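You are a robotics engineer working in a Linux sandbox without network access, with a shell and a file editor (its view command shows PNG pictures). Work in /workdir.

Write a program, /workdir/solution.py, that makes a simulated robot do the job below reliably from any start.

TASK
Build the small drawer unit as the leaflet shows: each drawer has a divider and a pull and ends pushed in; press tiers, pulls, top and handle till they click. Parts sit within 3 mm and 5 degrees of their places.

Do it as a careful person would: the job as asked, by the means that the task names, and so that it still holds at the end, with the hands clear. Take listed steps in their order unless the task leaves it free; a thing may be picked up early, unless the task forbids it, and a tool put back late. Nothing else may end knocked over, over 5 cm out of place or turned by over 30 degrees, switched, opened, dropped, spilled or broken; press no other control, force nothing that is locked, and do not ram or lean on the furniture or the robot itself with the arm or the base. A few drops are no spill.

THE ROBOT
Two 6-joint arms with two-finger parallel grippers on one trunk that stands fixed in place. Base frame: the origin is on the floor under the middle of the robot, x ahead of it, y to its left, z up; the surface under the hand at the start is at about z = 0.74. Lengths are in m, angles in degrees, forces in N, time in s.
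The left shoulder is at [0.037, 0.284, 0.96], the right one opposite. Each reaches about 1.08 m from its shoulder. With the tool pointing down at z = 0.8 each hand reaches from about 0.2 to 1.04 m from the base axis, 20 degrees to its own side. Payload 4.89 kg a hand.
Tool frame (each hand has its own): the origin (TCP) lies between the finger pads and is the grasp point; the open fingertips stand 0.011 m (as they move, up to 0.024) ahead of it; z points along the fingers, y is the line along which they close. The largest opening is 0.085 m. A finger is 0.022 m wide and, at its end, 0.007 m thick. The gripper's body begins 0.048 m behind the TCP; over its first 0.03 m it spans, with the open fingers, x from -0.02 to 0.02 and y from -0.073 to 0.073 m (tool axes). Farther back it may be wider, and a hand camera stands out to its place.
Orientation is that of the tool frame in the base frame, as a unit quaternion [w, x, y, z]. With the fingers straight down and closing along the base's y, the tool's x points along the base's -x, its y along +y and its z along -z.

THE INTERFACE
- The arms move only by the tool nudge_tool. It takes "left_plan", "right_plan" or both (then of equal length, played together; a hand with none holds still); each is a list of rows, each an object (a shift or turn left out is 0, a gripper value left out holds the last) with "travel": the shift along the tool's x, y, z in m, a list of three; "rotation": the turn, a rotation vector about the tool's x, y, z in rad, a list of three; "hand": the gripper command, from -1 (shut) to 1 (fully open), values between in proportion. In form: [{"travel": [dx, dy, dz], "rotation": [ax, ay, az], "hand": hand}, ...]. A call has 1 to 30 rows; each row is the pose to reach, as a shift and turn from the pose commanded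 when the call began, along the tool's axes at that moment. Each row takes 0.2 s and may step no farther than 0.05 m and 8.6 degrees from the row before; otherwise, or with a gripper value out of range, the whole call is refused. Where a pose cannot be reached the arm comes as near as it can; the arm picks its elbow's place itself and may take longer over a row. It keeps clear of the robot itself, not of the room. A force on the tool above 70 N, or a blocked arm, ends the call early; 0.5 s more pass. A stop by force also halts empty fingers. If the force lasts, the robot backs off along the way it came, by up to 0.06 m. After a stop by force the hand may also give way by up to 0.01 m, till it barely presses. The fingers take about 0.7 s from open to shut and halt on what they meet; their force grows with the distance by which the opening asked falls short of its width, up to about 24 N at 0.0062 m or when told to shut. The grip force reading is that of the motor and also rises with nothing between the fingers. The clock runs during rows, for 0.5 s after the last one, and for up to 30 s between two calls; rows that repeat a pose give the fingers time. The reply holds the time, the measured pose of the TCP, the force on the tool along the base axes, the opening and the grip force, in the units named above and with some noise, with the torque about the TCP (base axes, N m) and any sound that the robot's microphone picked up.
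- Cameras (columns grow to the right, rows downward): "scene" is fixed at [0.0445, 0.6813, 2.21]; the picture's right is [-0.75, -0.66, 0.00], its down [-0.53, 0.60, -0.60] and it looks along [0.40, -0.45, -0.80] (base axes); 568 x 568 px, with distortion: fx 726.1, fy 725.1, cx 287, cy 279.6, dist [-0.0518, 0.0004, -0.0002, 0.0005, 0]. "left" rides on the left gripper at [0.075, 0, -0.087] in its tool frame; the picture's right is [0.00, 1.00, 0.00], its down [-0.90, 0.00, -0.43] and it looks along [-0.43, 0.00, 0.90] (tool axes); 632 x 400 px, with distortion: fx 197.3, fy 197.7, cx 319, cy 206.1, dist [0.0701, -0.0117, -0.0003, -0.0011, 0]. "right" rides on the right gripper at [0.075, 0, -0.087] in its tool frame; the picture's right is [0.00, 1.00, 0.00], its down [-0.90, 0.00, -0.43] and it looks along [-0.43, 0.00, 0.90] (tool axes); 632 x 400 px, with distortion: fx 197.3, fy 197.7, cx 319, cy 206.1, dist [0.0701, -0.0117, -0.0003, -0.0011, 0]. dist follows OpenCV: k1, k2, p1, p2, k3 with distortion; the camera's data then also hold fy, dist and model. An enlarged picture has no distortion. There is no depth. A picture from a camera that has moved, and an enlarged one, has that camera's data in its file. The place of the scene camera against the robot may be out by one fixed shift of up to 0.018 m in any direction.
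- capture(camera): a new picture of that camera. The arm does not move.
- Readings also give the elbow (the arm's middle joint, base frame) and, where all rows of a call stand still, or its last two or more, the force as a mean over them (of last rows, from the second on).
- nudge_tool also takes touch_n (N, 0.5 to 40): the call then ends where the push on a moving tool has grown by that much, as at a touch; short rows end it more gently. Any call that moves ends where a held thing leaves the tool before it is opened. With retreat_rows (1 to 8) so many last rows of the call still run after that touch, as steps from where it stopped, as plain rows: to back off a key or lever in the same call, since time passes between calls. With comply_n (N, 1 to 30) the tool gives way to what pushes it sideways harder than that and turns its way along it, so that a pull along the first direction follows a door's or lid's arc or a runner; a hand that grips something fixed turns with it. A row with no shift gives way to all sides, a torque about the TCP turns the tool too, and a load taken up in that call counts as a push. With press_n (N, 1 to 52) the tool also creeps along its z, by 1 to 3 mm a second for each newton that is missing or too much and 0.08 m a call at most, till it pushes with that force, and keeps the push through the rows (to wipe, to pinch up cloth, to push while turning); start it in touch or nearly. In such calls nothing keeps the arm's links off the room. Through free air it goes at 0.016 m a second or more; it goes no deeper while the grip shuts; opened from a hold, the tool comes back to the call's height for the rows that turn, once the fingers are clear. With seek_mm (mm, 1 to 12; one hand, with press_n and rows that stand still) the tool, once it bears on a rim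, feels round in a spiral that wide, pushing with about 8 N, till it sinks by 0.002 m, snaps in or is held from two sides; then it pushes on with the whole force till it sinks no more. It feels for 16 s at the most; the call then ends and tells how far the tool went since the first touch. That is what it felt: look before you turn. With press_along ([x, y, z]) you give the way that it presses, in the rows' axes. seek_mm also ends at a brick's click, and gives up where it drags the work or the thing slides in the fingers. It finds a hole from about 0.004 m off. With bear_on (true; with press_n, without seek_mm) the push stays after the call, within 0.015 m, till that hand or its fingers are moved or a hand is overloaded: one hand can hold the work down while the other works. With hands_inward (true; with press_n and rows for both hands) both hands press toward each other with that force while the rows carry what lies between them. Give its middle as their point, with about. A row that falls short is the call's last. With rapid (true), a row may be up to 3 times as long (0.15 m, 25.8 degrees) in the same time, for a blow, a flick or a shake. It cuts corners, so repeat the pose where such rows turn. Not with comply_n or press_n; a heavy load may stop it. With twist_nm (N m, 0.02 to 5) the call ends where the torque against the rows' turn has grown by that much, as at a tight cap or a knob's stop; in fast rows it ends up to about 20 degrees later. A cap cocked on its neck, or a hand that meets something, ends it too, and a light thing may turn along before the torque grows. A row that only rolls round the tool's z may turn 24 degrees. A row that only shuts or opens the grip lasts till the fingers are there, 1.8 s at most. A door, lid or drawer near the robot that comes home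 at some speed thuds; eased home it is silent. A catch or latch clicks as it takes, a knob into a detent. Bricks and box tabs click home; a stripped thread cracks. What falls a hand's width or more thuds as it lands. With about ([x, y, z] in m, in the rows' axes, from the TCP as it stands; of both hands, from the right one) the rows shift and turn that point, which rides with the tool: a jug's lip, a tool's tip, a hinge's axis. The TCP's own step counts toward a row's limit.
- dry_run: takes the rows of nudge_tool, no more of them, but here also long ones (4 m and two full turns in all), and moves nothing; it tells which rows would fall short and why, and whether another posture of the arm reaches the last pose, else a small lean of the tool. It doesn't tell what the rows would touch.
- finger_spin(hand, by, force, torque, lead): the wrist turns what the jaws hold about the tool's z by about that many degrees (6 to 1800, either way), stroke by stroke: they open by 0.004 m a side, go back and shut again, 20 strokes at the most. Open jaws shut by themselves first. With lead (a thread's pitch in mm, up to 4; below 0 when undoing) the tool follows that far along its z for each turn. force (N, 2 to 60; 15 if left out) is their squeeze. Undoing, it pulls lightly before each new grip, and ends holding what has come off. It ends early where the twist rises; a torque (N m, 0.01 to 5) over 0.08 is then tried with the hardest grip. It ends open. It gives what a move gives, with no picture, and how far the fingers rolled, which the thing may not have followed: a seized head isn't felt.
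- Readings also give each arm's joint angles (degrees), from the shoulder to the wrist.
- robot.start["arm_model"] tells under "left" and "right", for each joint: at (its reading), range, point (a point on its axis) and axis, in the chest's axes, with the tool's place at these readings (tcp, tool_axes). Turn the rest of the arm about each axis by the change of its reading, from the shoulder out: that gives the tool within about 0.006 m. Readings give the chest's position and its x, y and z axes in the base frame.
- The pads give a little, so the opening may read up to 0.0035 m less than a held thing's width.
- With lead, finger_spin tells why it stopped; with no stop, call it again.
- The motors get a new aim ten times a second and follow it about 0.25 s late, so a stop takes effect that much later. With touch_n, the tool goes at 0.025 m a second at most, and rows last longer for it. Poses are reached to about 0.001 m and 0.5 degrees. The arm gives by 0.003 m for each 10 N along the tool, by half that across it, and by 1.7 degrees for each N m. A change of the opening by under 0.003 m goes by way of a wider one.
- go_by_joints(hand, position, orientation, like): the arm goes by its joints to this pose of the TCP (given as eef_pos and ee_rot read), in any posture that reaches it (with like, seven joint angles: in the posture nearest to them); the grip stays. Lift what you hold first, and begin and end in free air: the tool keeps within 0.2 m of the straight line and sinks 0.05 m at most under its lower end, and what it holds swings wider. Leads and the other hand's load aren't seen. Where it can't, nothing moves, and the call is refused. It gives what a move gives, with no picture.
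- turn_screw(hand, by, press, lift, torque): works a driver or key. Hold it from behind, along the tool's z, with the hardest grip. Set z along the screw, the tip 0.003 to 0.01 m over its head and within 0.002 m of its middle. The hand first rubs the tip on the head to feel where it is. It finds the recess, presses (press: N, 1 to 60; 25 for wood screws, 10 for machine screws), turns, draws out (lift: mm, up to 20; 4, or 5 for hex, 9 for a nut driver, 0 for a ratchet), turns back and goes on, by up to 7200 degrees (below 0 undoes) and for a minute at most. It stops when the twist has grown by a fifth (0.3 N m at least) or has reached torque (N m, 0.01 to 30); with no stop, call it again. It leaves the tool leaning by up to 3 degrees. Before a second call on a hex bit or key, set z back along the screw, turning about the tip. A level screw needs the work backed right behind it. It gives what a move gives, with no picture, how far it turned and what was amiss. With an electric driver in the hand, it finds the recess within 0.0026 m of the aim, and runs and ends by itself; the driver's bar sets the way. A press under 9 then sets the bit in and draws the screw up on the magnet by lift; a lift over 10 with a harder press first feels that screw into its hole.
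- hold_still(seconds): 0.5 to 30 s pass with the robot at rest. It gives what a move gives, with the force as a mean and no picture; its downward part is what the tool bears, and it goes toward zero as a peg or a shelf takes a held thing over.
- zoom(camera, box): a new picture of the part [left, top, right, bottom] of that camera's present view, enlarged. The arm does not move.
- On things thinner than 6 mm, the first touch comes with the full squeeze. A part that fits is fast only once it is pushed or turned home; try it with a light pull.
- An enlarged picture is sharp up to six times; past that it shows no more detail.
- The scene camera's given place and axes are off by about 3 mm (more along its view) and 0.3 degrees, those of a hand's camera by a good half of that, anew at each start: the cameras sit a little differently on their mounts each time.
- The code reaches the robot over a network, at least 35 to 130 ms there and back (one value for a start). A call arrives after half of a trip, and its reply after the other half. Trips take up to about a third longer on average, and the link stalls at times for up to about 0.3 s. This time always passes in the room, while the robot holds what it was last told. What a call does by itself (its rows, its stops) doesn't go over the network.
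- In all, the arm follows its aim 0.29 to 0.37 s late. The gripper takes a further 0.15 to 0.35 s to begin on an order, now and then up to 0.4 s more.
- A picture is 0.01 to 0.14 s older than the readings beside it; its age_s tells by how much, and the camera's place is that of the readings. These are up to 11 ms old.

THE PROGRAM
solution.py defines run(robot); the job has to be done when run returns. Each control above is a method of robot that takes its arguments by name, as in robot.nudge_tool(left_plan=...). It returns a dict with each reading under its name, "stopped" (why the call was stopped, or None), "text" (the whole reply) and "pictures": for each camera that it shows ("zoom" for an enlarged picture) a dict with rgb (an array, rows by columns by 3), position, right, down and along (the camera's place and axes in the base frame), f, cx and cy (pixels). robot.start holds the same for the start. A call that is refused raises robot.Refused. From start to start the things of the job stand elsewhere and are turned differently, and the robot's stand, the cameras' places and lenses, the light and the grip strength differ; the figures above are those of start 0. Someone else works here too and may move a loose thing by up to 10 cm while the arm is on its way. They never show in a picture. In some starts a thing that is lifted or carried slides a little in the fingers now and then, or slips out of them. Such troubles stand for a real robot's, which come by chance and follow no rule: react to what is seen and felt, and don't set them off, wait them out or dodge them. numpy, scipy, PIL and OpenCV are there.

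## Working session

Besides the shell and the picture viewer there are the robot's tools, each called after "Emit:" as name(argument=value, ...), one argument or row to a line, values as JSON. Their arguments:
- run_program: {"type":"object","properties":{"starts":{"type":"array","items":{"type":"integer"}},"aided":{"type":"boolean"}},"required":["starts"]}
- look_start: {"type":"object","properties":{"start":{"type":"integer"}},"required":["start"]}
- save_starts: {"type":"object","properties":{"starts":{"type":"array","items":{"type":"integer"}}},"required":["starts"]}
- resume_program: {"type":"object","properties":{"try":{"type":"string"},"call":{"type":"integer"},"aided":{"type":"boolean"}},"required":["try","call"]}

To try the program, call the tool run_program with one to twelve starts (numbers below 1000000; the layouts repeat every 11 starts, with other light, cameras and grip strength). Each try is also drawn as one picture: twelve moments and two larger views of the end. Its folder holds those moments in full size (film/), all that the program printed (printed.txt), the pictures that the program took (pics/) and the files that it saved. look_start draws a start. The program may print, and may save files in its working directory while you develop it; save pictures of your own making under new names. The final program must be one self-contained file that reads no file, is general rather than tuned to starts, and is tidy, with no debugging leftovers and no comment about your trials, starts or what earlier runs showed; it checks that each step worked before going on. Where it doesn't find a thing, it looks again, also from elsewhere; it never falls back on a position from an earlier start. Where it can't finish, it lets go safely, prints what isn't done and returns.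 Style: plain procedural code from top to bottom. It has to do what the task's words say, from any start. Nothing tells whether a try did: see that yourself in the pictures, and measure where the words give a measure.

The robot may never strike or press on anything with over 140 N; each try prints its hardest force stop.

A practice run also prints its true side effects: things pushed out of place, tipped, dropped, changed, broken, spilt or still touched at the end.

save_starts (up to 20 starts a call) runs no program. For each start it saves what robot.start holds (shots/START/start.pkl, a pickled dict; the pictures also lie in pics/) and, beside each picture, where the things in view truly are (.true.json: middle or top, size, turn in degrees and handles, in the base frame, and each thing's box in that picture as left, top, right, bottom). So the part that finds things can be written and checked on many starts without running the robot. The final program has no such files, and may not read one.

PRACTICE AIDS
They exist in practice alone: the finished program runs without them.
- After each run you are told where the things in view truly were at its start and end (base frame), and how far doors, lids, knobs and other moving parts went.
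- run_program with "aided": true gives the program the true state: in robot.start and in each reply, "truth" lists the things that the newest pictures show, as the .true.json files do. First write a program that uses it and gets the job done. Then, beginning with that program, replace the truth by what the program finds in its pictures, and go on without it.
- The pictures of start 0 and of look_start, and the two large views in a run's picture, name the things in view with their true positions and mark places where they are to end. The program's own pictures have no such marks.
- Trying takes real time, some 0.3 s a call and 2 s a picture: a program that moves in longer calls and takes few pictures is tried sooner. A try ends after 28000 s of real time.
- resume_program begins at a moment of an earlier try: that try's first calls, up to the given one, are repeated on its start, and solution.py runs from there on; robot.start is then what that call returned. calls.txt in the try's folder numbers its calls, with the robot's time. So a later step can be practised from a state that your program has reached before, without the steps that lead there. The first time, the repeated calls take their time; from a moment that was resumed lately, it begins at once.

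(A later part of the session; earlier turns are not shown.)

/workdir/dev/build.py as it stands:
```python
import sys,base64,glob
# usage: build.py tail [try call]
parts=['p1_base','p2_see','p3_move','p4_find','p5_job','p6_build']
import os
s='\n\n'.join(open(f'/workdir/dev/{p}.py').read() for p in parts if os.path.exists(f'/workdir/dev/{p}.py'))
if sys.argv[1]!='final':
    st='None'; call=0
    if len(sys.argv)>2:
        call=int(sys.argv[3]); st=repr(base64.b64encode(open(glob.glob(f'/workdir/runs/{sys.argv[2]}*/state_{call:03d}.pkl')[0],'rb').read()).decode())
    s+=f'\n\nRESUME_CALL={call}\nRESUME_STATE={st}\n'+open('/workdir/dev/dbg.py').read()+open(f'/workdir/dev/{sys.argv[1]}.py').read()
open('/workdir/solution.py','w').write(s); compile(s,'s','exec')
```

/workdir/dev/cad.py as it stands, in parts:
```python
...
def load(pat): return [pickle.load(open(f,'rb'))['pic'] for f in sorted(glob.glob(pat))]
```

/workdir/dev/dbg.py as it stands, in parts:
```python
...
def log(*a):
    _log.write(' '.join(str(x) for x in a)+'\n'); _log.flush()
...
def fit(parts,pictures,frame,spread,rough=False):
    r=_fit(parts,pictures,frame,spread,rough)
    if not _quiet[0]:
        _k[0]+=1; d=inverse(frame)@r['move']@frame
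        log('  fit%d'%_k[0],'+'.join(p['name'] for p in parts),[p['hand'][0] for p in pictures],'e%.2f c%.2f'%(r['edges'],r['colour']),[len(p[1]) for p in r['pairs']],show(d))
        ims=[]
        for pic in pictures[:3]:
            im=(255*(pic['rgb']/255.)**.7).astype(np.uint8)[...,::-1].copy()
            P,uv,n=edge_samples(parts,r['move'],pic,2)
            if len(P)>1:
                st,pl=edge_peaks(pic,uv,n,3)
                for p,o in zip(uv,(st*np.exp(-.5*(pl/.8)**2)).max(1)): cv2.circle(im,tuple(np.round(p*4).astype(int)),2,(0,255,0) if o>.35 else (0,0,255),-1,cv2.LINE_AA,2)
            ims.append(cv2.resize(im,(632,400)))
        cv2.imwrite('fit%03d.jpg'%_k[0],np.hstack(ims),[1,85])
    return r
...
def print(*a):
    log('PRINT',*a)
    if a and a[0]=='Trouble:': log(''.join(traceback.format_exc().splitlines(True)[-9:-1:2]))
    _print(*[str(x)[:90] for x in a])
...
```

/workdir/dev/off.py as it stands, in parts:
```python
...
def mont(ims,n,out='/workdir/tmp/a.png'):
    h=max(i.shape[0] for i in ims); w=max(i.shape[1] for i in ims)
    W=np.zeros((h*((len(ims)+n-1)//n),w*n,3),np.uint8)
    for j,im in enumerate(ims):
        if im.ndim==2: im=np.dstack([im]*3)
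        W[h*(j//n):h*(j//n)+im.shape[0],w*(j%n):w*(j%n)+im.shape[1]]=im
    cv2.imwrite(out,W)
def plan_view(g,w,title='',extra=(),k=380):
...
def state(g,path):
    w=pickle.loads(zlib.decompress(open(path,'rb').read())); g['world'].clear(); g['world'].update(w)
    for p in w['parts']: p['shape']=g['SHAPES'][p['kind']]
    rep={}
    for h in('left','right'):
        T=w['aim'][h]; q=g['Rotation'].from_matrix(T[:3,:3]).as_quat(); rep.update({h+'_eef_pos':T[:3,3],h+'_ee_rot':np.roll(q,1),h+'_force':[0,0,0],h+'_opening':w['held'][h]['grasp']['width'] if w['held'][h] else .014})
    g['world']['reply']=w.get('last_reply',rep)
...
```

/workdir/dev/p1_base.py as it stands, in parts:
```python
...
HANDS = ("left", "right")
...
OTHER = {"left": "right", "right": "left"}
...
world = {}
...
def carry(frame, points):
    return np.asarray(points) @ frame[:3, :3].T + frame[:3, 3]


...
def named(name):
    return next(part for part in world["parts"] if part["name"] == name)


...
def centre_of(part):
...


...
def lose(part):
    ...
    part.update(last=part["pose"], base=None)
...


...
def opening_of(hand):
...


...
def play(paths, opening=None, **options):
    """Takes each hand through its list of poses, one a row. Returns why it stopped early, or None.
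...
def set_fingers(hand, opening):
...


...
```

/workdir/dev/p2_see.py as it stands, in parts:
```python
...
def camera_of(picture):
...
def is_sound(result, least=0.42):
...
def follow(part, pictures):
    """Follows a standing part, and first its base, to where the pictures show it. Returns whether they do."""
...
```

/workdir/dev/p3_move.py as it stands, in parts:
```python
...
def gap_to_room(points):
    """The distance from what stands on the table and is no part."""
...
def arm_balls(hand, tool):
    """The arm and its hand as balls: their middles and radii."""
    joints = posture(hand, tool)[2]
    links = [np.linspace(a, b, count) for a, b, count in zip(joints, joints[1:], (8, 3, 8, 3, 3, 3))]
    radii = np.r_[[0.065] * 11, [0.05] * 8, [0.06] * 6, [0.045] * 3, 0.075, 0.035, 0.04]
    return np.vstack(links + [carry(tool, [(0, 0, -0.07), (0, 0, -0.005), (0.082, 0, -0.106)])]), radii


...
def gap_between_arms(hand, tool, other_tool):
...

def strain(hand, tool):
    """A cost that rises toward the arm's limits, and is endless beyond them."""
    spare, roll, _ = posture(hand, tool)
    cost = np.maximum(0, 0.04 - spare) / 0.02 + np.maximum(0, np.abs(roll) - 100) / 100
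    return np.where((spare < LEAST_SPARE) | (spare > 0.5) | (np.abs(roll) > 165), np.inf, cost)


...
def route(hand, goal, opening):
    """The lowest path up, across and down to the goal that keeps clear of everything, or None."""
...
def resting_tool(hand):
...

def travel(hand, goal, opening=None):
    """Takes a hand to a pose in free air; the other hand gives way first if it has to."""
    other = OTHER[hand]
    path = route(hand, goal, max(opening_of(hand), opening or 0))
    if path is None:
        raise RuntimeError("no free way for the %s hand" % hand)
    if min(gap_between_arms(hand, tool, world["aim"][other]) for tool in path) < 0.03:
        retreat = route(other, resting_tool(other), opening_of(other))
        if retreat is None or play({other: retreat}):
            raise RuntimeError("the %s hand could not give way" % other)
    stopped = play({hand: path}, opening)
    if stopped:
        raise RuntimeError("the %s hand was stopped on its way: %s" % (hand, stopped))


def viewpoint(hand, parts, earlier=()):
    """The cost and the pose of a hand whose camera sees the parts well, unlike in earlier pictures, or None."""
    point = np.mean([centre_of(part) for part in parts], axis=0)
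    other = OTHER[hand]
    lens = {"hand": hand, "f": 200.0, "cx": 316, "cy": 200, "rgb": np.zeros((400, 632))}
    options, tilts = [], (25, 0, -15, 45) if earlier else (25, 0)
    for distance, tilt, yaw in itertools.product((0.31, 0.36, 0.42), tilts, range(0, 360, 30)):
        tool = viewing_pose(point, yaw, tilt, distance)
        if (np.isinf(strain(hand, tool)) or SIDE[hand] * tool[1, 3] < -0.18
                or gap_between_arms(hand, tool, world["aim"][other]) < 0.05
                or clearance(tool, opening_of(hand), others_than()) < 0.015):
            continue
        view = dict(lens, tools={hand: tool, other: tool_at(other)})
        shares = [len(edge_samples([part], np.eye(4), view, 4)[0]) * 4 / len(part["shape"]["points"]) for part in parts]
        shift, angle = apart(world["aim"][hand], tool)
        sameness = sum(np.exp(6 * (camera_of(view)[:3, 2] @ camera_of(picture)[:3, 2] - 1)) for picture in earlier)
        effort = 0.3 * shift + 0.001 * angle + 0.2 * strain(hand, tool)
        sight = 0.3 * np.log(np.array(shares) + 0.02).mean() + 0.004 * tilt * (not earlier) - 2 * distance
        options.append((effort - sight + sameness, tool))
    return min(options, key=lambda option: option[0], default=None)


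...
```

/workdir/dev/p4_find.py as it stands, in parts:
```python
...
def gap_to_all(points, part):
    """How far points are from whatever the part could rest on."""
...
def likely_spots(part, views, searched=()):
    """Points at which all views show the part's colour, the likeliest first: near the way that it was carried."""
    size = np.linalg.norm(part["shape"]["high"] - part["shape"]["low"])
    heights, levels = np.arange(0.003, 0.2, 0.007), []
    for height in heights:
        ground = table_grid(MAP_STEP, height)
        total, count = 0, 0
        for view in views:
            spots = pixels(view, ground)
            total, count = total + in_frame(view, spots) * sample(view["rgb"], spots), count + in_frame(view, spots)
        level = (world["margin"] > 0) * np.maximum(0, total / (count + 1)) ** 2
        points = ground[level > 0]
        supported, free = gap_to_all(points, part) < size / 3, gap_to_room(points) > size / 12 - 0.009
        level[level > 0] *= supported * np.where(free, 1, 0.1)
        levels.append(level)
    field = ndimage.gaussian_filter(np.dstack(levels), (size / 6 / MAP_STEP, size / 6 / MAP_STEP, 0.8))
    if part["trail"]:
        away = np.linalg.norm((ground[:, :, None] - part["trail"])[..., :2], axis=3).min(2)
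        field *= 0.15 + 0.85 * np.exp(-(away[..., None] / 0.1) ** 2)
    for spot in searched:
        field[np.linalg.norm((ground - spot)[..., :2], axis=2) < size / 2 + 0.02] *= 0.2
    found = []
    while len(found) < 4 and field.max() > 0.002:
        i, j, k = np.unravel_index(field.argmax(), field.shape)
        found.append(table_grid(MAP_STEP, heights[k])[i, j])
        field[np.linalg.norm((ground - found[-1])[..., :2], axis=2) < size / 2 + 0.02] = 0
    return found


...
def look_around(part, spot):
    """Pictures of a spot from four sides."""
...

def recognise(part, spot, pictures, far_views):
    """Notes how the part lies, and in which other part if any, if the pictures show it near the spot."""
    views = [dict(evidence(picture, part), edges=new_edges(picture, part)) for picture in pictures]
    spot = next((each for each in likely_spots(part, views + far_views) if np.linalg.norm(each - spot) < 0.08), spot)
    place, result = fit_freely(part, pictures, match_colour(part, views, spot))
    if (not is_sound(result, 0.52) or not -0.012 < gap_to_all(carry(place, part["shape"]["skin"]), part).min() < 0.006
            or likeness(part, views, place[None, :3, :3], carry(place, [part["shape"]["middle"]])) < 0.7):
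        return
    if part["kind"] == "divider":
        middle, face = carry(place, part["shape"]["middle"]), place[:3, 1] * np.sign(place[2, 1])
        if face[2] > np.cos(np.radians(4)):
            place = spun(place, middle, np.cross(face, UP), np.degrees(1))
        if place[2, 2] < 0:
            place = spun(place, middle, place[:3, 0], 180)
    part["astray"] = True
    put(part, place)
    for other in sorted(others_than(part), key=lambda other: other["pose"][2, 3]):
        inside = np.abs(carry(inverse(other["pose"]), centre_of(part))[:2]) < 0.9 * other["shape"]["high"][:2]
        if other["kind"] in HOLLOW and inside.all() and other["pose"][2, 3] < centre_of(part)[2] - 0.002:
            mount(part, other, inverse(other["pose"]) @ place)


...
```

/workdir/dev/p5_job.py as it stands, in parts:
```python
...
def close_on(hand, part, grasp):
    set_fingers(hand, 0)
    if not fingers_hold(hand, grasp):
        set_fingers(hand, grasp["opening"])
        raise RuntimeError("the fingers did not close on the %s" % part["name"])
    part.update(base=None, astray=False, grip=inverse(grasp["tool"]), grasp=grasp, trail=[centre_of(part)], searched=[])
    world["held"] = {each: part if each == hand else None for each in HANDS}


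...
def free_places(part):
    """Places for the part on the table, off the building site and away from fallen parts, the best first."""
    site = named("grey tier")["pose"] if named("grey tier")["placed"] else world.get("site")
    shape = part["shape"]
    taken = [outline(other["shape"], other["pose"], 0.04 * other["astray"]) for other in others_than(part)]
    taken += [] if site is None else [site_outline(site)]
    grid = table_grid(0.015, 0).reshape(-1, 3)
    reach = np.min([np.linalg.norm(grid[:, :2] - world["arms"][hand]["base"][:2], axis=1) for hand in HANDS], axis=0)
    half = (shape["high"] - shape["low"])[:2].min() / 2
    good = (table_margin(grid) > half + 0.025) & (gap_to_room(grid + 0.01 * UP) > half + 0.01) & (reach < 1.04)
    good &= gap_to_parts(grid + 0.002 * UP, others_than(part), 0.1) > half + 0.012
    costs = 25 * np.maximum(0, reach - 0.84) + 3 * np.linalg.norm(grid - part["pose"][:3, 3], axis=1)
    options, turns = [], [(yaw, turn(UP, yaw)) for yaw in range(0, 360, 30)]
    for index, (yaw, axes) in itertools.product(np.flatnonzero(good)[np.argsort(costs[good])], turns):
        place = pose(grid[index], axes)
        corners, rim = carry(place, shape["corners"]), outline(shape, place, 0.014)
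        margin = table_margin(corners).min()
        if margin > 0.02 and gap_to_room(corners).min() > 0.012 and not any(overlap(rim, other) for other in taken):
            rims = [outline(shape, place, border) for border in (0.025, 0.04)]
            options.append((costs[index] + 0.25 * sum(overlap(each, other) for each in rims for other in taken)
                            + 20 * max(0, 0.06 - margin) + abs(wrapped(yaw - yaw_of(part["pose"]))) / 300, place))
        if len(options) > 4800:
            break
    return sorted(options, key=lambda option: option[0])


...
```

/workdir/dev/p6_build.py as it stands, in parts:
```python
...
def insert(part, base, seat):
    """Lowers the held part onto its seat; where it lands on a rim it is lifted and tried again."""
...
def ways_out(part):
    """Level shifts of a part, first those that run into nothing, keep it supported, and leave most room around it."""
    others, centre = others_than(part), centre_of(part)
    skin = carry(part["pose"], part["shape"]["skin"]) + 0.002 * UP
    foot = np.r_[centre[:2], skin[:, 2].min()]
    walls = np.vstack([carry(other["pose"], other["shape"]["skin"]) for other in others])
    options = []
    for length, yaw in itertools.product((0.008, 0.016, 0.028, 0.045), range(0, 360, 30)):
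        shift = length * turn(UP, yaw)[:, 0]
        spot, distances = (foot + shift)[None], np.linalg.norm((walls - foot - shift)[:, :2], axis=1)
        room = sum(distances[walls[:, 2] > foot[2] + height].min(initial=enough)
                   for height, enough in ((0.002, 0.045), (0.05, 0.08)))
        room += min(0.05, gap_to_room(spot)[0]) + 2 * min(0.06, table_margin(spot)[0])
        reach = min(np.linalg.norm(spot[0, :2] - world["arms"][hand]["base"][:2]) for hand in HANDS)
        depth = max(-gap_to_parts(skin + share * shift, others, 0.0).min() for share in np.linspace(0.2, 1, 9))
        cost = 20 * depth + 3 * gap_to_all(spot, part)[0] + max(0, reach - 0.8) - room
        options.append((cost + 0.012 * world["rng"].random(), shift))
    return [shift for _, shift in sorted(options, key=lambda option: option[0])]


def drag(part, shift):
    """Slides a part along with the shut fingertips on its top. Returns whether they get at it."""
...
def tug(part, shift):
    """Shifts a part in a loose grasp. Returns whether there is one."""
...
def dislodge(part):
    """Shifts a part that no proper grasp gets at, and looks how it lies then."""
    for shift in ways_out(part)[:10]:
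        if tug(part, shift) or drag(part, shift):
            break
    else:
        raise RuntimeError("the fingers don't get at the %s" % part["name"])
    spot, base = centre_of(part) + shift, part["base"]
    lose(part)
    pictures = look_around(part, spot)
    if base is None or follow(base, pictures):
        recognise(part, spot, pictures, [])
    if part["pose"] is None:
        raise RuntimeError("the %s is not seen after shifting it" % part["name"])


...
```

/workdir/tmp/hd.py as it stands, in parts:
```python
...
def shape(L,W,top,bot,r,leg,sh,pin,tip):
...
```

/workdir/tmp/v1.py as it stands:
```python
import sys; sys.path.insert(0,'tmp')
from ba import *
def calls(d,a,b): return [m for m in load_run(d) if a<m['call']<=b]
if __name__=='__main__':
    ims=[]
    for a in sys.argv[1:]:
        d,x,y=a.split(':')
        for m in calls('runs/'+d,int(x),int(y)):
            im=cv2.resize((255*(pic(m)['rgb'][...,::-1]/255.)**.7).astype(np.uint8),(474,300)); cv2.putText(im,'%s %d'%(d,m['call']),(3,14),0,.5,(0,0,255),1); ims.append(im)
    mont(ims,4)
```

```bash
cd /workdir && cat > tmp/ed.py <<'E'
import sys; sys.path.insert(0,'dev'); from sub import *
sub('p3_move.py','[[0.065] * 11,','[[0.07] * 11,')
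cut('p3_move.py','def travel(','def viewpoint','''def travel(hand, goal, opening=None):
    """Takes a hand to a pose in free air; the other hand gives way if it has to."""
    other = OTHER[hand]
    for blocked in (False, True):
        path = route(hand, goal, max(opening_of(hand), opening or 0))
        if path is None:
            raise RuntimeError("no free way for the %s hand" % hand)
        gaps = [gap_between_arms(hand, tool, world["aim"][other]) for tool in [world["aim"][hand]] + path]
        if blocked or gaps[-1] < 0.03 or min(gaps) < min(0.03, gaps[0]):
            retreat = route(other, resting_tool(other), opening_of(other))
            if retreat is None or play({other: retreat}) and "the other arm" not in world["reply"]["text"]:
                raise RuntimeError("the %s hand could not give way" % other)
        stopped = play({hand: path}, opening)
        if not stopped or "the other arm" not in world["reply"]["text"]:
            break
    if stopped:
        raise RuntimeError("the %s hand was stopped on its way: %s" % (hand, stopped))


''')
sub('p3_move.py','''def strain(hand, tool):''','''def reach_to(points):
    """How far, seen from above, points are from the nearer arm's base."""
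    return np.min([np.linalg.norm((points - world["arms"][hand]["base"])[..., :2], axis=-1) for hand in HANDS], axis=0)


def strain(hand, tool):''')
sub('p5_job.py','''    reach = np.min([np.linalg.norm(grid[:, :2] - world["arms"][hand]["base"][:2], axis=1) for hand in HANDS], axis=0)
    half = (shape["high"] - shape["low"])[:2].min() / 2
''','''    reach, half = reach_to(grid), (shape["high"] - shape["low"])[:2].min() / 2
''')
sub('p6_build.py','''        reach = min(np.linalg.norm(spot[0, :2] - world["arms"][hand]["base"][:2]) for hand in HANDS)
''','')
sub('p6_build.py','max(0, reach - 0.8) - room','max(0, reach_to(spot)[0] - 0.8) - room')
sub('p4_find.py','''        level = (world["margin"] > 0) * np.maximum(0, total / (count + 1)) ** 2''','''        level = (world["margin"] > 0) * (reach_to(ground) < 1.04) * np.maximum(0, total / (count + 1)) ** 2''')
sub('p6_build.py','''    for shift in ways_out(part)[:10]:
        if tug(part, shift) or drag(part, shift):
            break
    else:
        raise RuntimeError("the fingers don't get at the %s" % part["name"])
    spot, base = centre_of(part) + shift, part["base"]
    lose(part)
    pictures = look_around(part, spot)
    if base is None or follow(base, pictures):
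        recognise(part, spot, pictures, [])
''','''    shift = next((each for each in ways_out(part)[:10] if tug(part, each) or drag(part, each)), None)
    spot, base = centre_of(part), part["base"]
    lose(part)
    if shift is None:
        part["searched"].append(spot)
        raise RuntimeError("the fingers don't get at the %s" % part["name"])
    pictures = look_around(part, spot + shift)
    if base is None or follow(base, pictures):
        recognise(part, spot + shift, pictures, [])
''')
sub('p5_job.py','''        set_fingers(hand, grasp["opening"])
        raise RuntimeError("the fingers did not close''','''        set_fingers(hand, grasp["opening"])
        if part["astray"]:
            lose(part)
        raise RuntimeError("the fingers did not close''')
sub('dbg.py',"        cv2.imwrite('fit%03d.jpg'","        if ims: cv2.imwrite('fit%03d.jpg'")
E
python tmp/ed.py
cat > tmp/t20.py <<'E'
import sys; sys.path.insert(0,'tmp')
from rc import *
# for every accepted recognition in a run: room gap, view spread, face visibility
for d in sorted(glob.glob('runs/%s*'%sys.argv[1])):
    L=open(d+'/log.txt').read().split('\n'); S=sorted(int(f[-7:-4]) if f[-8]=='_' else int(f[-8:-4]) for f in glob.glob(d+'/state_*.pkl'))
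    M=pickle.load(open(d+'/meta.pkl','rb'))
    for i,l in enumerate(L):
        m=re.match(r'== state (\d+) recognise (.*) real',l)
        if not m: continue
        res=next((x for x in L[i:] if x.startswith('<< recognise')),'None')
        if res.endswith('recognise None') or res=='None': continue
        c=int(m[1]); a=eval(next(x for x in L[i:] if x.startswith('>> recognise'))[13:])
        nxt=[s for s in S if s>=c]
        pics=[x for x in M if x['call']<=c][-4:]
        for s in nxt[:2]:
            state(g,d+'/state_%03d.pkl'%s); p=named(m[2])
            if p['pose'] is not None: break
        else: continue
        cen=centre_of(p); err=min([np.linalg.norm(cen*1000-t[0]) for t in a[1]]+[999])
        rays=np.array([camera_of(x)[:3,3]-cen for x in pics]); rays/=np.linalg.norm(rays,axis=1,keepdims=True)
        gr=gap_to_room(carry(p['pose'],p['shape']['skin']))
        print(d[5:],c,m[2],'err %3.0f'%err,np.round(cen*1000),'reach %.2f'%reach_to(cen),'room med %.3f'%np.median(gr),'spread %.0f'%np.degrees(np.arccos(min(1,(rays@rays.T).min()))),'face %.2f'%np.abs(rays@p['pose'][:3,1]).max())
E
python tmp/t20.py 031 | awk '{print}' | cut -c1-150; python tmp/t20.py 028 | cut -c1-150
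```

```text
031_start39 118 divider 3 err 999 [1081.  538.  859.] reach 1.03 room med 0.027 spread 22 face 0.76
031_start39 150 divider 1 err   1 [849. 130. 742.] reach 0.84 room med 0.195 spread 106 face 0.89
031_start39 183 divider 2 err   1 [796. 119. 744.] reach 0.80 room med 0.229 spread 83 face 0.94
031_start39 225 divider 1 err   1 [ 871. -182.  742.] reach 0.84 room med 0.184 spread 129 face 0.91
031_start39 256 divider 2 err   1 [796. 134. 742.] reach 0.79 room med 0.217 spread 96 face 0.91
031_start39 382 yellow tier err   1 [ 719. -168.  764.] reach 0.71 room med 0.348 spread 107 face 0.60
031_start39 408 divider 2 err   1 [791. 136. 741.] reach 0.78 room med 0.217 spread 89 face 0.94
031_start39 422 divider 2 err   1 [759. 156. 741.] reach 0.75 room med 0.200 spread 92 face 0.91
031_start39 436 divider 2 err   1 [742. 189. 742.] reach 0.72 room med 0.170 spread 95 face 0.91
031_start39 479 divider 2 err   1 [726. 208. 741.] reach 0.70 room med 0.150 spread 95 face 0.91
031_start40 117 divider 1 err   1 [841. 153. 754.] reach 0.83 room med 0.203 spread 96 face 0.93
031_start40 148 divider 1 err   2 [840. 154. 754.] reach 0.82 room med 0.203 spread 107 face 0.64
031_start40 181 divider 2 err 999 [1072.  458.  759.] reach 1.01 room med 0.032 spread 46 face 0.71
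031_start40 212 divider 1 err   1 [809. 164. 754.] reach 0.79 room med 0.192 spread 108 face 0.54
031_start40 439 divider 3 err 999 [999. 510. 776.] reach 0.94 room med 0.030 spread 52 face 0.24
031_start40 465 divider 2 err 999 [1113.  446.  750.] reach 1.05 room med 0.033 spread 27 face 0.17
031_start40 487 divider 2 err 999 [1126.  449.  759.] reach 1.07 room med 0.031 spread 0 face 0.01
031_start41 123 divider 1 err   1 [811. -90. 754.] reach 0.82 room med 0.297 spread 87 face 0.75
031_start41 147 divider 1 err   1 [811. -90. 754.] reach 0.82 room med 0.296 spread 116 face 0.82
031_start41 210 divider 1 err   1 [ 882. -181.  754.] reach 0.86 room med 0.222 spread 118 face 0.95
031_start42 176 divider 2 err   1 [902. 166. 755.] reach 0.88 room med 0.171 spread 83 face 0.64
031_start42 318 divider 3 err   1 [780. 180. 755.] reach 0.76 room med 0.177 spread 100 face 0.77
031_start42 384 divider 3 err   1 [749. 239. 754.] reach 0.71 room med 0.117 spread 78 face 0.78
031_start42 683 divider 1 err   1 [708.  74. 754.] reach 0.73 room med 0.282 spread 112 face 0.66
031_start42 781 divider 2 err   1 [704. 192. 754.] reach 0.68 room med 0.165 spread 121 face 0.93
031_start42 853 pull 1 err   1 [1110. -368.  749.] reach 1.05 room med 0.042 spread 77 face 0.85
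031_start42 902 divider 1 err   1 [ 825. -224.  754.] reach 0.79 room med 0.217 spread 112 face 0.93
031_start42 972 handle err   0 [841. 135. 760.] reach 0.83 room med 0.218 spread 85 face 0.77
031_start43 165 divider 1 err   0 [857. -33. 755.] reach 0.89 room med 0.162 spread 117 face 0.94
031_start43 173 divider 3 err   1 [856. -15. 742.] reach 0.89 room med 0.162 spread 96 face 0.89
031_start43 205 divider 2 err   1 [856. 151. 755.] reach 0.84 room med 0.207 spread 98 face 0.94
031_start43 245 divider 2 err 999 [1053.  456.  783.] reach 0.99 room med 0.019 spread 55 face 0.81
031_start45 171 divider 1 err   1 [775.  81. 742.] reach 0.79 room med 0.257 spread 96 face 0.90
031_start45 179 divider 2 err 999 [1150.  444.  768.] reach 1.09 room med 0.032 spread 0 face 0.01
031_start45 210 divider 2 err   1 [821. 162. 744.] reach 0.80 room med 0.195 spread 93 face 0.92
031_start45 218 divider 3 err   0 [826. 120. 741.] reach 0.82 room med 0.225 spread 81 face 0.93
031_start45 273 divider 1 err   1 [ 854. -137.  741.] reach 0.84 room med 0.177 spread 114 face 0.91
031_start45 400 divider 2 err   1 [701. 129. 741.] reach 0.70 room med 0.227 spread 96 face 0.91
031_start45 561 divider 3 err   1 [726. 165. 741.] reach 0.71 room med 0.192 spread 92 face 0.91
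031_start45 660 handle err   1 [855.  76. 761.] reach 0.87 room med 0.188 spread 110 face 0.45
031_start46 117 divider 1 err   0 [885. 134. 755.] reach 0.87 room med 0.197 spread 107 face 0.83
031_start46 150 divider 2 err   0 [781. 180. 755.] reach 0.76 room med 0.187 spread 87 face 0.40
031_start46 239 divider 1 err   1 [ 758. -165.  758.] reach 0.74 room med 0.322 spread 105 face 0.81
031_start46 247 divider 2 err   1 [ 738. -165.  742.] reach 0.72 room med 0.349 spread 94 face 0.93
031_start46 334 pull 1 err   1 [ 811. -144.  749.] reach 0.80 room med 0.272 spread 97 face 0.89
031_start46 373 pull 1 err   1 [ 779. -360.  749.] reach 0.72 room med 0.334 spread 117 face 0.78
031_start46 570 divider 3 err   1 [826. 225. 755.] reach 0.79 room med 0.134 spread 104 face 0.81
031_start46 612 divider 3 err   1 [765. 194. 755.] reach 0.74 room med 0.163 spread 97 face 0.80
031_start46 728 handle err 999 [1155.  448.  776.] reach 1.10 room med 0.033 spread 0 face 0.01
031_start46 750 handle err 999 [1141.  457.  760.] reach 1.08 room med 0.037 spread 0 face 0.01
031_start46 794 handle err 999 [1129.  458.  757.] reach 1.07 room med 0.038 spread 0 face 0.01
031_start49 164 divider 2 err   1 [840. 134. 755.] reach 0.83 room med 0.189 spread 110 face 0.81
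031_start49 229 divider 2 err   1 [ 703. -226.  755.] reach 0.67 room med 0.332 spread 145 face 0.85
031_start49 349 pull 1 err   1 [ 897. -283.  749.] reach 0.85 room med 0.152 spread 100 face 0.79
031_start49 428 divider 1 err   0 [823.  43. 755.] reach 0.85 room med 0.209 spread 117 face 0.61
031_start49 436 divider 3 err   1 [850.  33. 742.] reach 0.88 room med 0.182 spread 95 face 0.90
031_start49 481 divider 1 err   0 [870.  43. 741.] reach 0.89 room med 0.162 spread 120 face 0.99
031_start49 505 divider 3 err 999 [1022.   21.  760.] reach 1.04 room med 0.017 spread 101 face 0.24
031_start49 549 divider 3 err 999 [1030.    9.  752.] reach 1.05 room med 0.012 spread 104 face 0.23
028_start10 94 pull 2 err   1 [ 774. -219.  749.] reach 0.74 room med 0.079 spread 110 face 0.91
028_start10 142 divider 3 err   1 [875. 154. 753.] reach 0.86 room med 0.190 spread 109 face 0.77
028_start10 238 drawer 1 err   1 [ 741. -280.  758.] reach 0.69 room med 0.298 spread 115 face 0.88
028_start10 268 drawer 1 err   0 [ 730. -254.  758.] reach 0.69 room med 0.307 spread 136 face 0.95
028_start10 329 divider 2 err   1 [865. 208. 761.] reach 0.83 room med 0.147 spread 96 face 0.69
028_start10 362 divider 1 err   1 [771.  86. 741.] reach 0.79 room med 0.257 spread 114 face 0.92
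028_start10 406 divider 2 err   1 [716. -39. 806.] reach 0.76 room med 0.306 spread 99 face 0.94
028_start10 499 drawer 3 err   0 [ 813. -186.  758.] reach 0.79 room med 0.219 spread 114 face 0.70
028_start10 557 pull 3 err   1 [ 683. -128.  749.] reach 0.69 room med 0.347 spread 132 face 0.95
028_start10 673 handle err  10 [719. -52. 880.] reach 0.75 room med 0.312 spread 121 face 0.63
028_start13 64 drawer 1 err   0 [ 768. -140.  758.] reach 0.76 room med 0.309 spread 103 face 0.83
028_start13 129 divider 1 err   1 [804. -27. 780.] reach 0.84 room med 0.279 spread 108 face 0.71
028_start13 192 purple tier err   1 [767.  23. 812.] reach 0.81 room med 0.288 spread 121 face 0.72
028_start13 280 divider 2 err   0 [904. 238. 761.] reach 0.86 room med 0.118 spread 93 face 0.93
028_start13 352 drawer 2 err   1 [ 963. -104.  758.] reach 0.96 room med 0.122 spread 104 face 0.94
028_start13 432 divider 3 err   1 [951. 244. 758.] reach 0.91 room med 0.112 spread 79 face 0.98
028_start13 445 divider 3 err   0 [938. 251. 757.] reach 0.89 room med 0.108 spread 83 face 0.98
028_start13 459 divider 3 err   1 [914. 250. 757.] reach 0.87 room med 0.107 spread 73 face 0.99
028_start13 518 top tray err   1 [808. -43. 883.] reach 0.84 room med 0.277 spread 148 face 0.75
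028_start13 572 handle err   1 [832. 199. 747.] reach 0.80 room med 0.168 spread 89 face 0.93
028_start14 76 drawer 1 err   0 [697. -56. 782.] reach 0.73 room med 0.311 spread 132 face 0.95
028_start14 207 divider 1 err   0 [735.  56. 808.] reach 0.77 room med 0.248 spread 124 face 0.82
028_start14 220 divider 1 err   0 [735.  56. 808.] reach 0.77 room med 0.248 spread 100 face 0.86
028_start14 234 divider 1 err   1 [735.  57. 808.] reach 0.77 room med 0.249 spread 93 face 0.87
028_start14 248 divider 1 err   1 [735.  57. 808.] reach 0.77 room med 0.250 spread 114 face 0.82
028_start14 261 divider 1 err   1 [741.  53. 791.] reach 0.77 room med 0.246 spread 94 face 0.70
028_start14 274 divider 1 err  35 [745.  53. 809.] reach 0.78 room med 0.241 spread 105 face 0.55
028_start14 287 divider 1 err   1 [705.  53. 791.] reach 0.74 room med 0.276 spread 96 face 0.71
028_start14 400 divider 2 err   1 [838. 219. 757.] reach 0.80 room med 0.133 spread 93 face 0.90
028_start14 479 handle err   1 [837.  30. 746.] reach 0.87 room med 0.166 spread 113 face 0.97
028_start14 494 handle err   1 [844.  50. 746.] reach 0.87 room med 0.152 spread 98 face 0.92
028_start2 82 pull 3 err   1 [750. -71. 754.] reach 0.77 room med 0.337 spread 78 face 0.77
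028_start2 119 pull 3 err   1 [762. -53. 754.] reach 0.79 room med 0.327 spread 103 face 0.75
028_start2 135 pull 3 err   1 [765. -46. 754.] reach 0.80 room med 0.322 spread 101 face 0.75
028_start2 150 pull 3 err   1 [762. -53. 755.] reach 0.79 room med 0.327 spread 102 face 0.75
028_start2 165 pull 3 err   1 [766. -46. 754.] reach 0.80 room med 0.322 spread 101 face 0.75
028_start2 235 divider 2 err   1 [778. -33. 746.] reach 0.82 room med 0.309 spread 117 face 0.91
028_start2 363 pull 1 err   1 [ 869. -215.  751.] reach 0.83 room med 0.212 spread 101 face 0.88
028_start2 524 divider 3 err   1 [853. 116. 740.] reach 0.85 room med 0.227 spread 98 face 0.91
028_start3 117 divider 2 err   1 [694.  28. 760.] reach 0.75 room med 0.292 spread 91 face 0.77
028_start3 202 pull 1 err   0 [728. -68. 749.] reach 0.76 room med 0.279 spread 100 face 0.78
028_start3 250 divider 3 err   1 [880. 214. 757.] reach 0.85 room med 0.115 spread 95 face 0.91
028_start4 52 yellow tier err   1 [725. 270. 764.] reach 0.68 room med 0.092 spread 108 face 0.76
028_start4 77 yellow tier err   1 [668. 271. 764.] reach 0.63 room med 0.096 spread 101 face 0.66
028_start4 181 pull 1 err   1 [608. -47. 749.] reach 0.66 room med 0.417 spread 143 face 0.78
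028_start4 261 drawer 3 err   1 [ 707. -250.  757.] reach 0.67 room med 0.226 spread 125 face 0.66
028_start4 310 pull 3 err   1 [1035. -313.  751.] reach 0.98 room med 0.056 spread 112 face 0.64
028_start4 480 divider 3 err   1 [932. 211. 757.] reach 0.90 room med 0.092 spread 94 face 0.91
028_start4 552 top tray err   1 [896.  27. 747.] reach 0.92 room med 0.131 spread 122 face 0.94
028_start4 561 handle err   1 [1045.  185.  746.] reach 1.01 room med 0.042 spread 54 face 0.64
028_start5 154 drawer 1 err   0 [ 731. -410.  758.] reach 0.67 room med 0.361 spread 124 face 0.70
028_start5 219 divider 2 err   1 [901. 233. 758.] reach 0.86 room med 0.122 spread 73 face 0.99
028_start5 250 divider 1 err   3 [747. -58. 809.] reach 0.78 room med 0.287 spread 107 face 0.89
028_start9 62 grey tier err   1 [ 878. -148.  764.] reach 0.86 room med 0.154 spread 126 face 0.66
028_start9 140 divider 3 err   1 [736. -40. 763.] reach 0.78 room med 0.316 spread 99 face 0.98
028_start9 238 pull 3 err   1 [ 972. -376.  749.] reach 0.91 room med 0.093 spread 101 face 0.94
028_start9 364 pull 2 err   1 [1016. -469.  749.] reach 0.96 room med 0.150 spread 111 face 0.94
028_start9 412 divider 2 err   0 [865. 238. 757.] reach 0.83 room med 0.118 spread 85 face 0.91
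028_start9 442 top tray err   0 [697. 136. 748.] reach 0.70 room med 0.222 spread 96 face 0.84
028_start9 534 handle err   1 [918. 247. 773.] reach 0.87 room med 0.110 spread 76 face 0.70
```

```bash
cd /workdir && python - <<'E'
import sys; sys.path.insert(0,'tmp')
from rc import *
ims=[]
for d,c in (('031_start40',181),('031_start43',245)):
    state(g,'runs/%s/state_%03d.pkl'%(d,c)); ims.append(cv2.resize(plan_view(g,world,d,k=520),(632,400)))
    for m in calls('runs/'+d,0,c)[-3:-1]: ims.append(cv2.resize((255*(pic(m)['rgb'][...,::-1]/255.)**.7).astype(np.uint8),(632,400)))
mont(ims,3)
E
cat tmp/o0.txt tmp/o1.txt | grep -c .; cat tmp/o0.txt tmp/o1.txt | grep "POS.* rej\|NEG.* acc\|err [0-9][0-9].* acc" | cut -c1-220
```

```text
59
POS 031_start42:350 divider 1 rej err 46 e0.51 c0.84 lk0.51 [728. 199. 766.] [ 0.52 -0.05  0.86] [([749.0, 239.0, 755.0], -60.0, 0)]
NEG 031_start40:181 divider 2 acc err 999 e0.58 c0.86 lk1.54 [1076.  458.  759.] [-0.    0.01  1.  ] []
```

View /workdir/tmp/a.png

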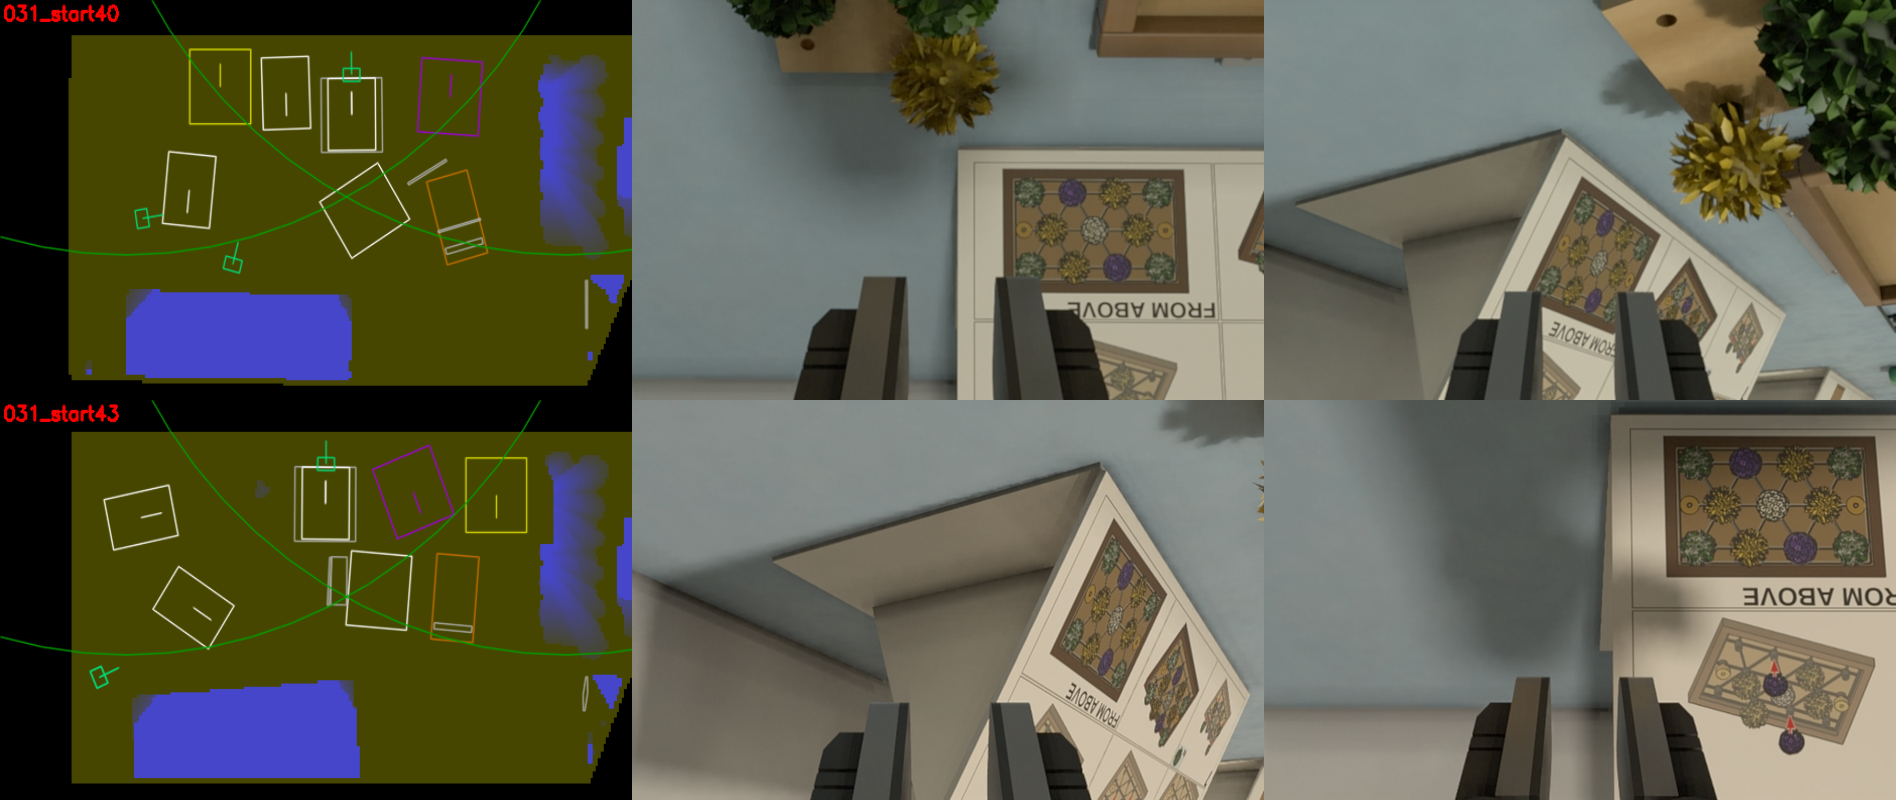

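```bash
cd /workdir && cat > tmp/ed.py <<'E'
import sys; sys.path.insert(0,'dev'); from sub import *
sub('p4_find.py','''        away = np.linalg.norm((ground[:, :, None] - part["trail"])[..., :2], axis=3).min(2)
        field *= 0.15 + 0.85 * np.exp(-(away[..., None] / 0.1) ** 2)
''','''        away = np.linalg.norm((ground[:, :, None] - part["trail"])[..., :2], axis=3).min(2)[..., None]
        field *= 0.15 * (away < 0.2 + 0.015 * len(part["searched"])) + 0.85 * np.exp(-(away / 0.1) ** 2)
''')
sub('p4_find.py','''def recognise(part, spot, pictures, far_views):''','''def is_well_seen(part, place, pictures):
    """Whether the pictures show a place from unlike sides, and a divider there not just by its edge."""
    rays = np.array([camera_of(picture)[:3, 3] - place[:3, 3] for picture in pictures])
    rays /= np.linalg.norm(rays, axis=1, keepdims=True)
    return (rays @ rays.T).min() < 0.53 and (part["kind"] != "divider" or np.abs(rays @ place[:3, 1]).max() > 0.3)


def recognise(part, spot, pictures, far_views):''')
sub('p4_find.py','''    if (not is_sound(result, 0.52) or not -0.012 < gap_to_all(carry(place, part["shape"]["skin"]), part).min() < 0.006
''','''    if (not is_sound(result, 0.52) or not is_well_seen(part, place, pictures)
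            or not -0.012 < gap_to_all(carry(place, part["shape"]["skin"]), part).min() < 0.006
''')
E
python tmp/ed.py; python dev/build.py final; python tmp/lint.py; sleep 200; cat tmp/o0.txt tmp/o1.txt | grep -c .; cat tmp/o0.txt tmp/o1.txt | grep "POS.* rej\|NEG.* acc\|err [0-9][0-9].* acc" | cut -c1-220; python tmp/sum.py 031 | cut -c1-200 | head -120
```

```text
unused ['run']
2199 lines
118
POS 031_start42:350 divider 1 rej err 46 e0.51 c0.84 lk0.51 [728. 199. 766.] [ 0.52 -0.05  0.86] [([749.0, 239.0, 755.0], -60.0, 0)]
NEG 031_start41:115 divider 1 acc err 999 e0.76 c0.81 lk1.28 [812. -90. 754.] [-0.    0.01 -1.  ] []
NEG 031_start49:115 divider 3 acc err 999 e0.53 c0.61 lk1.36 [1025.  124.  755.] [ 0.    0.69 -0.72] []
NEG 031_start49:164 divider 2 acc err 1 e0.74 c0.70 lk1.07 [840. 134. 755.] [ 0.01  0.01 -1.  ] [([839.0, 134.0, 755.0], 0.0, 0), ([840.0, 30.0, 755.0], -60.0, 0)]
NEG 031_start40:181 divider 2 acc err 999 e0.58 c0.86 lk1.54 [1076.  458.  759.] [-0.    0.01  1.  ] []
NEG 031_start40:634 divider 2 acc err 999 e0.52 c0.84 lk1.26 [1074.  540.  867.] [0.49 0.33 0.81] []
NEG 031_start42:510 divider 1 acc err 1 e0.78 c0.76 lk1.61 [708.  74. 754.] [ 0.   -0.01  1.  ] [([708.0, 74.0, 755.0], 0.0, 0)]
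NEG 031_start49:505 divider 3 acc err 999 e0.63 c0.74 lk1.45 [1031.   24.  751.] [ 0.    0.71 -0.7 ] []
## 031_start39 == end real 1539
@0 take_stock None n0   lost[]
@21 grey tier [purple tier l t0 w3] n1 e0.66 c0.73  down[720, 210]
@33 grey tier [grey tier r t0 w3] n1 e0.71 c0.80  down[740, 40]
@46 drawer [drawer 3 r t0 w2.4] n2 e0.54 c0.55  ok
@63 pull [pull 1 r t0 w24] n1 e0.65 c0.46  SLID[-1.4, 0.1, 2.7, 0.29, -0.22, 0.42] snap ok
@78 divider [divider 3 l t0 w2.9] n1 e0.92 c0.83  !DROP divider 3 [840.0, 120.0, 740.5, 0.0, 0.0, -30.0] !Trouble: drill
@88 take_stock None n0 e0.57 c0.37  lost['divider 3']
@118 divider [divider 1 l t0 w2.9] n1 e0.85 c0.78  !DROP divider 1 [810.0, 135.0, 740.5, 0.0, 0.0, 0.0] !Trouble: drill
@128 take_stock None n0 e0.62 c0.77  lost['divider 1']
@150 divider [divider 2 l t5 w2.9] n1 e0.83 c0.94  !DROP divider 2 [840.0, 15.0, 740.5, -0.0, -0.0, -90.0] !Trouble: drill
@160 take_stock None n0 e0.73 c0.79  lost['divider 2']
@183 divider [divider 1 l t0 w30] n1 e0.72 c0.61 
@199 divider n1   #201STOP:stopped in row 12 (right hand): the held thing left the tool; the commanded pose is n !LAID divider 1 [864.7, -171.8, 771.6, 37.18, 17.79, 29.75] !Trouble: drill
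@203 take_stock None n0 e0.73 c0.78  lost['divider 1']
@225 divider [divider 2 l t15 w30] n1 e0.87 c0.49  !Trouble: the fingers did not close on the divider 2
@231 take_stock None n0 e0.78 c0.80  lost['divider 2']
@256 divider [purple tier l t0 w3] n1 e0.66 c0.65  down[705, 285]
@269 divider [divider 1 r t0 w30] n1 e0.73 c0.73 
@296 purple tier [purple tier l t0 w3] n1 e0.53 c0.52  ok PRESS snap ok
@320 drawer [drawer 2 r t0 w2.4] n2 e0.61 c0.50  ok
@338 pull [pull 2 r t0 w24] n1 e0.58 c0.52  snap off[0.3, -0.2, 1.2, -0.79, -0.47, -0.67]
@353 divider [yellow tier r t0 w3] n0 e0.87 c0.96  down[720, -135] #359STOP:stopped in row 6 (right hand): the held thing left the tool; the commanded pose is no !Trouble: the right hand was stopped o
@359 take_stock None n0 e0.74 c0.96  lost['yellow tier']
@382 divider [yellow tier r t0 w3] n1 e0.81 c0.92  down[720, -165]
@394 divider n1 e0.87 c0.67 
@408 divider n1 e0.81 c0.73 
@422 divider n1 e0.81 c0.65 
@436 divider [divider 2 l t0 w30] n1 e0.70 c0.53 
@452 divider n1   !LAID divider 2 [734.0, 212.7, 753.9, -56.08, -46.98, 107.33] !Trouble: drill
@456 take_stock None n0 e0.78 c0.67  lost['divider 2']
@479 divider [divider 2 l t0 w30] n1 e0.80 c0.59 
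@496 divider n1 e0.63 c0.61  off[-0.4, 1.2, -0.3, 1.68, -0.48, -0.03]
@507 yellow tier [yellow tier r t0 w3] n1 e0.69 c0.32  SLID[0.5, 0.2, 3.2, 0.11, 0.17, -0.02] ok PRESS snap ok
@532 drawer [drawer 1 r t0 w2.4] n2 e0.57 c0.68  ok
@566 divider n0   !Trouble: the fingers don't get at the divider 3
@566 take_stock None n0   lost[]
@580 divider n0   !Trouble: the fingers don't get at the divider 3
@580 take_stock None n0   lost[]
@594 divider n0   !Trouble: the fingers don't get at the divider 3
@594 take_stock None n0   lost[]
@608 divider n0   !Trouble: the fingers don't get at the divider 3
@608 take_stock None n0   lost[]
@622 divider n0   !Trouble: the fingers don't get at the divider 3
@622 take_stock None n0   lost[]
@636 divider n0   !Trouble: the fingers don't get at the divider 3 !Not done: divider, top tray, handle, pushing the drawers in
## 031_start40 == end real 1645
@0 take_stock None n0   lost[]
@21 grey tier [yellow tier r t0 w3] n1 e0.74 c0.95  down[690, -240]
@33 grey tier [grey tier r t0 w3] n1 e0.67 c0.79  down[740, 10]
@45 drawer [drawer 1 r t0 w2.4] n2 e0.51 c0.59  ok
@78 divider [divider 1 l t0 w2.9] n1 e0.77 c0.82  !DROP divider 1 [840.0, 150.0, 739.1, 0.0, 0.0, -60.0] !Trouble: drill
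@87 take_stock None n0 e0.43 c0.77  lost['divider 1']
@117 divider [divider 2 l t0 w2.9] n1 e0.83 c0.83  !DROP divider 2 [840.0, 270.0, 739.1, 0.0, 0.0, 0.0] !Trouble: drill
@126 take_stock None n0 e0.40 c0.60  lost['divider 1', 'divider 2']
@181 divider [divider 1 l t2 w2.9] n1 e0.79 c0.62  !LAID divider 1 [809.2, 164.8, 738.5, 1.2, -1.08, -59.49] !Trouble: drill
@190 take_stock None n0 e0.69 c0.69  lost['divider 1']
@212 divider [divider 1 l t1 w2.9] n3 e0.54 c0.62  SLID[-3.2, 0.1, -0.4, 0.36, -0.77, -0.21] SLID[-0.2, -0.1, 1.9, -0.35, 2.99, 0.01] ok
@236 purple tier [purple tier l t0 w3] n1 e0.59 c0.71  ok PRESS snap ok
@258 drawer [drawer 3 r t0 w2.4] n2 e0.19 c0.55  ok
@292 divider [divider 3 l t10 w2.9] n1 e0.78 c0.87  !DROP divider 3 [825.0, 135.0, 739.1, 0.0, 0.0, -30.0] !Trouble: drill
@301 take_stock None n0 e0.43 c0.62  lost['divider 3']
@347 divider n0   !Trouble: the fingers don't get at the divider 2
@347 take_stock None n0 e0.30 c0.60  lost['divider 3']
@393 divider n0   !Trouble: the fingers don't get at the divider 2
@393 take_stock None n0 e0.33 c0.35  lost['divider 3']
@439 divider n0   !Trouble: the fingers don't get at the divider 2
@439 take_stock None n0   lost[]
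@453 divider n1 e0.52 c0.75 
@465 divider n0   !Trouble: the fingers don't get at the divider 2
@465 take_stock None n0 e0.77 c0.76  lost['divider 2']
@487 divider n0   !Trouble: the fingers don't get at the divider 2
@487 take_stock None n0 e0.31 c0.25  lost['divider 2']
@535 divider n0   !Trouble: the fingers don't get at the divider 3
@535 take_stock None n0 e0.41 c0.25  lost['divider 2'] !Trouble: the right hand was stopped on its way: the arm fell short
@566 take_stock None n0 e0.26 c0.71  lost['divider 2']
@612 divider n0   !Trouble: the fingers don't get at the divider 3
@612 take_stock None n0 e0.38 c0.24  lost['divider 2']
@658 divider n0   !Trouble: the fingers don't get at the divider 3 !Not done: divider, yellow tier, drawer, pull, divider, top tray, handle, pushing the drawers in
## 031_start41 == end real 796
@0 take_stock None n0   lost[]
@21 grey tier [yellow tier r t0 w3] n1 e0.80 c0.87  down[990, -465]
@34 grey tier [grey tier r t0 w3] n1 e0.71 c0.87  down[790, 0]
@46 drawer [drawer 1 r t0 w2.4] n2 e0.55 c0.68  ok
@64 pull [pull 1 r t0 w24] n2 e0.65 c0.62  snap ok
@82 divider [divider 1 l t0 w2.9] n1 e0.82 c0.81  !DROP divider 1 [810.0, -90.0, 738.3, 0.0, 0.0, 180.0] !Trouble: drill
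@92 take_stock None n0 e0.59 c0.72  lost['divider 1']
@123 divider [divider 1 r t0 w2.9] n0 e0.88 c0.28  !Trouble: the divider 1 is not where it was
@125 take_stock None n0 e0.76 c0.84  lost['divider 1']
@147 divider [divider 1 r t5 w2.9] n1 e0.77 c0.41  !LAID divider 1 [883.9, -181.0, 738.8, -0.07, 1.45, -179.92] !Trouble: drill
@157 take_stock None n0 e0.44 c0.80  lost['divider 1'] !Trouble: the left hand was stopped on its way: the arm fell short
@180 take_stock None n0 e0.50 c0.46  lost['divider 1']
@210 divider [divider 1 r t5 w2.9] n1 e0.63 c0.63  off[0.3, -1.7, 0.3, -2.36, 0.2, -0.1]
@243 drawer [drawer 2 r t0 w2.4] n2 e0.60 c0.62  ok
@263 pull [pull 2 r t0 w24] n1 e0.61 c0.70  snap off[-0.3, -0.3, 1.3, -0.81, 0.03, 0.21]
@280 divider [divider 2 l t0 w2.9] n1 e0.79 c0.82  !DROP divider 2 [780.0, 120.0, 738.3, -0.0, -0.0, -150.0] !Trouble: drill
@290 take_stock None n0 e0.38 c0.27  lost['divider 2']
@337 divider [divider 3 l t20 w2.9] n0   !Trouble: the left hand was stopped on its way: the arm fell short
@338 take_stock None n0   !Trouble: the left hand was stopped on its way: the arm fell short
@339 take_stock None n0   !Trouble: the left hand was stopped on its way: the arm fell short
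@340 take_stock None n0   !Trouble: the left hand was stopped on its way: the arm fell short
@341 take_stock None n0   !Trouble: the left hand was stopped on its way: the arm fell short !Trouble: the left hand was stopped on its way: the arm fell short !Not done: divider, yellow tier, drawer,
## 031_start42 == end real 2407
@0 take_stock None n0   lost[]
@21 grey tier [yellow tier l t5 w3] n1 e0.77 c0.86  down[1005, 315] SLID[-2.6, -0.2, -1.0, -0.72, -0.31, -0.21]
@33 grey tier [grey tier r t0 w3] n1 e0.71 c0.85  down[730, -40]
@45 drawer [drawer 1 r t0 w2.4] n2 e0.57 c0.69  ok
@78 divider [divider 3 l t0 w2.9] n1 e0.91 c0.85  !DROP divider 3 [705.0, 75.0, 739.5, 0.0, 0.0, 0.0] !Trouble: drill
@88 take_stock None n0 e0.26 c0.76  lost['divider 3']
@137 divider [divider 2 l t0 w2.9] n1 e0.89 c0.87  !DROP divider 2 [900.0, 165.0, 739.5, -0.0, -0.0, -150.0] !Trouble: drill
@146 take_stock None n0 e0.27 c0.41  lost['divider 2', 'divider 3'] !Trouble: the right hand was stopped on its way: the arm fell short
@207 take_stock None n0 e0.47 c0.16  lost['divider 3']
@254 divider [divider 1 l t0 w2.9] n1 e0.87 c0.86  !DROP divider 1 [780.0, 180.0, 739.5, 0.0, 0.0, -60.0] !Trouble: drill
@263 take_stock None n0 e0.46 c0.37  lost['divider 1', 'divider 3']
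@318 divider [divider 3 l t1 w2.9] n1 e0.82 c0.54  !LAID divider 3 [749.7, 238.6, 739.8, -0.69, -0.83, 120.0] !Trouble: drill
@328 take_stock None n0 e0.34 c0.21  lost['divider 1', 'divider 3']
@384 divider [divider 3 l t5 w2.9] n3 e0.68 c0.59  off[0.4, 0.7, 0.0, 1.97, -0.16, -0.1]
@408 purple tier [purple tier l t0 w3] n2 e0.56 c0.78  snap ok
@428 drawer [drawer 2 r t0 w2.4] n2 e0.56 c0.63  ok
@461 divider [divider 2 l t1 w2.9] n1 e0.82 c0.57  !LAID divider 2 [704.4, 192.4, 740.2, 0.78, -1.09, -149.84] !Trouble: drill
```

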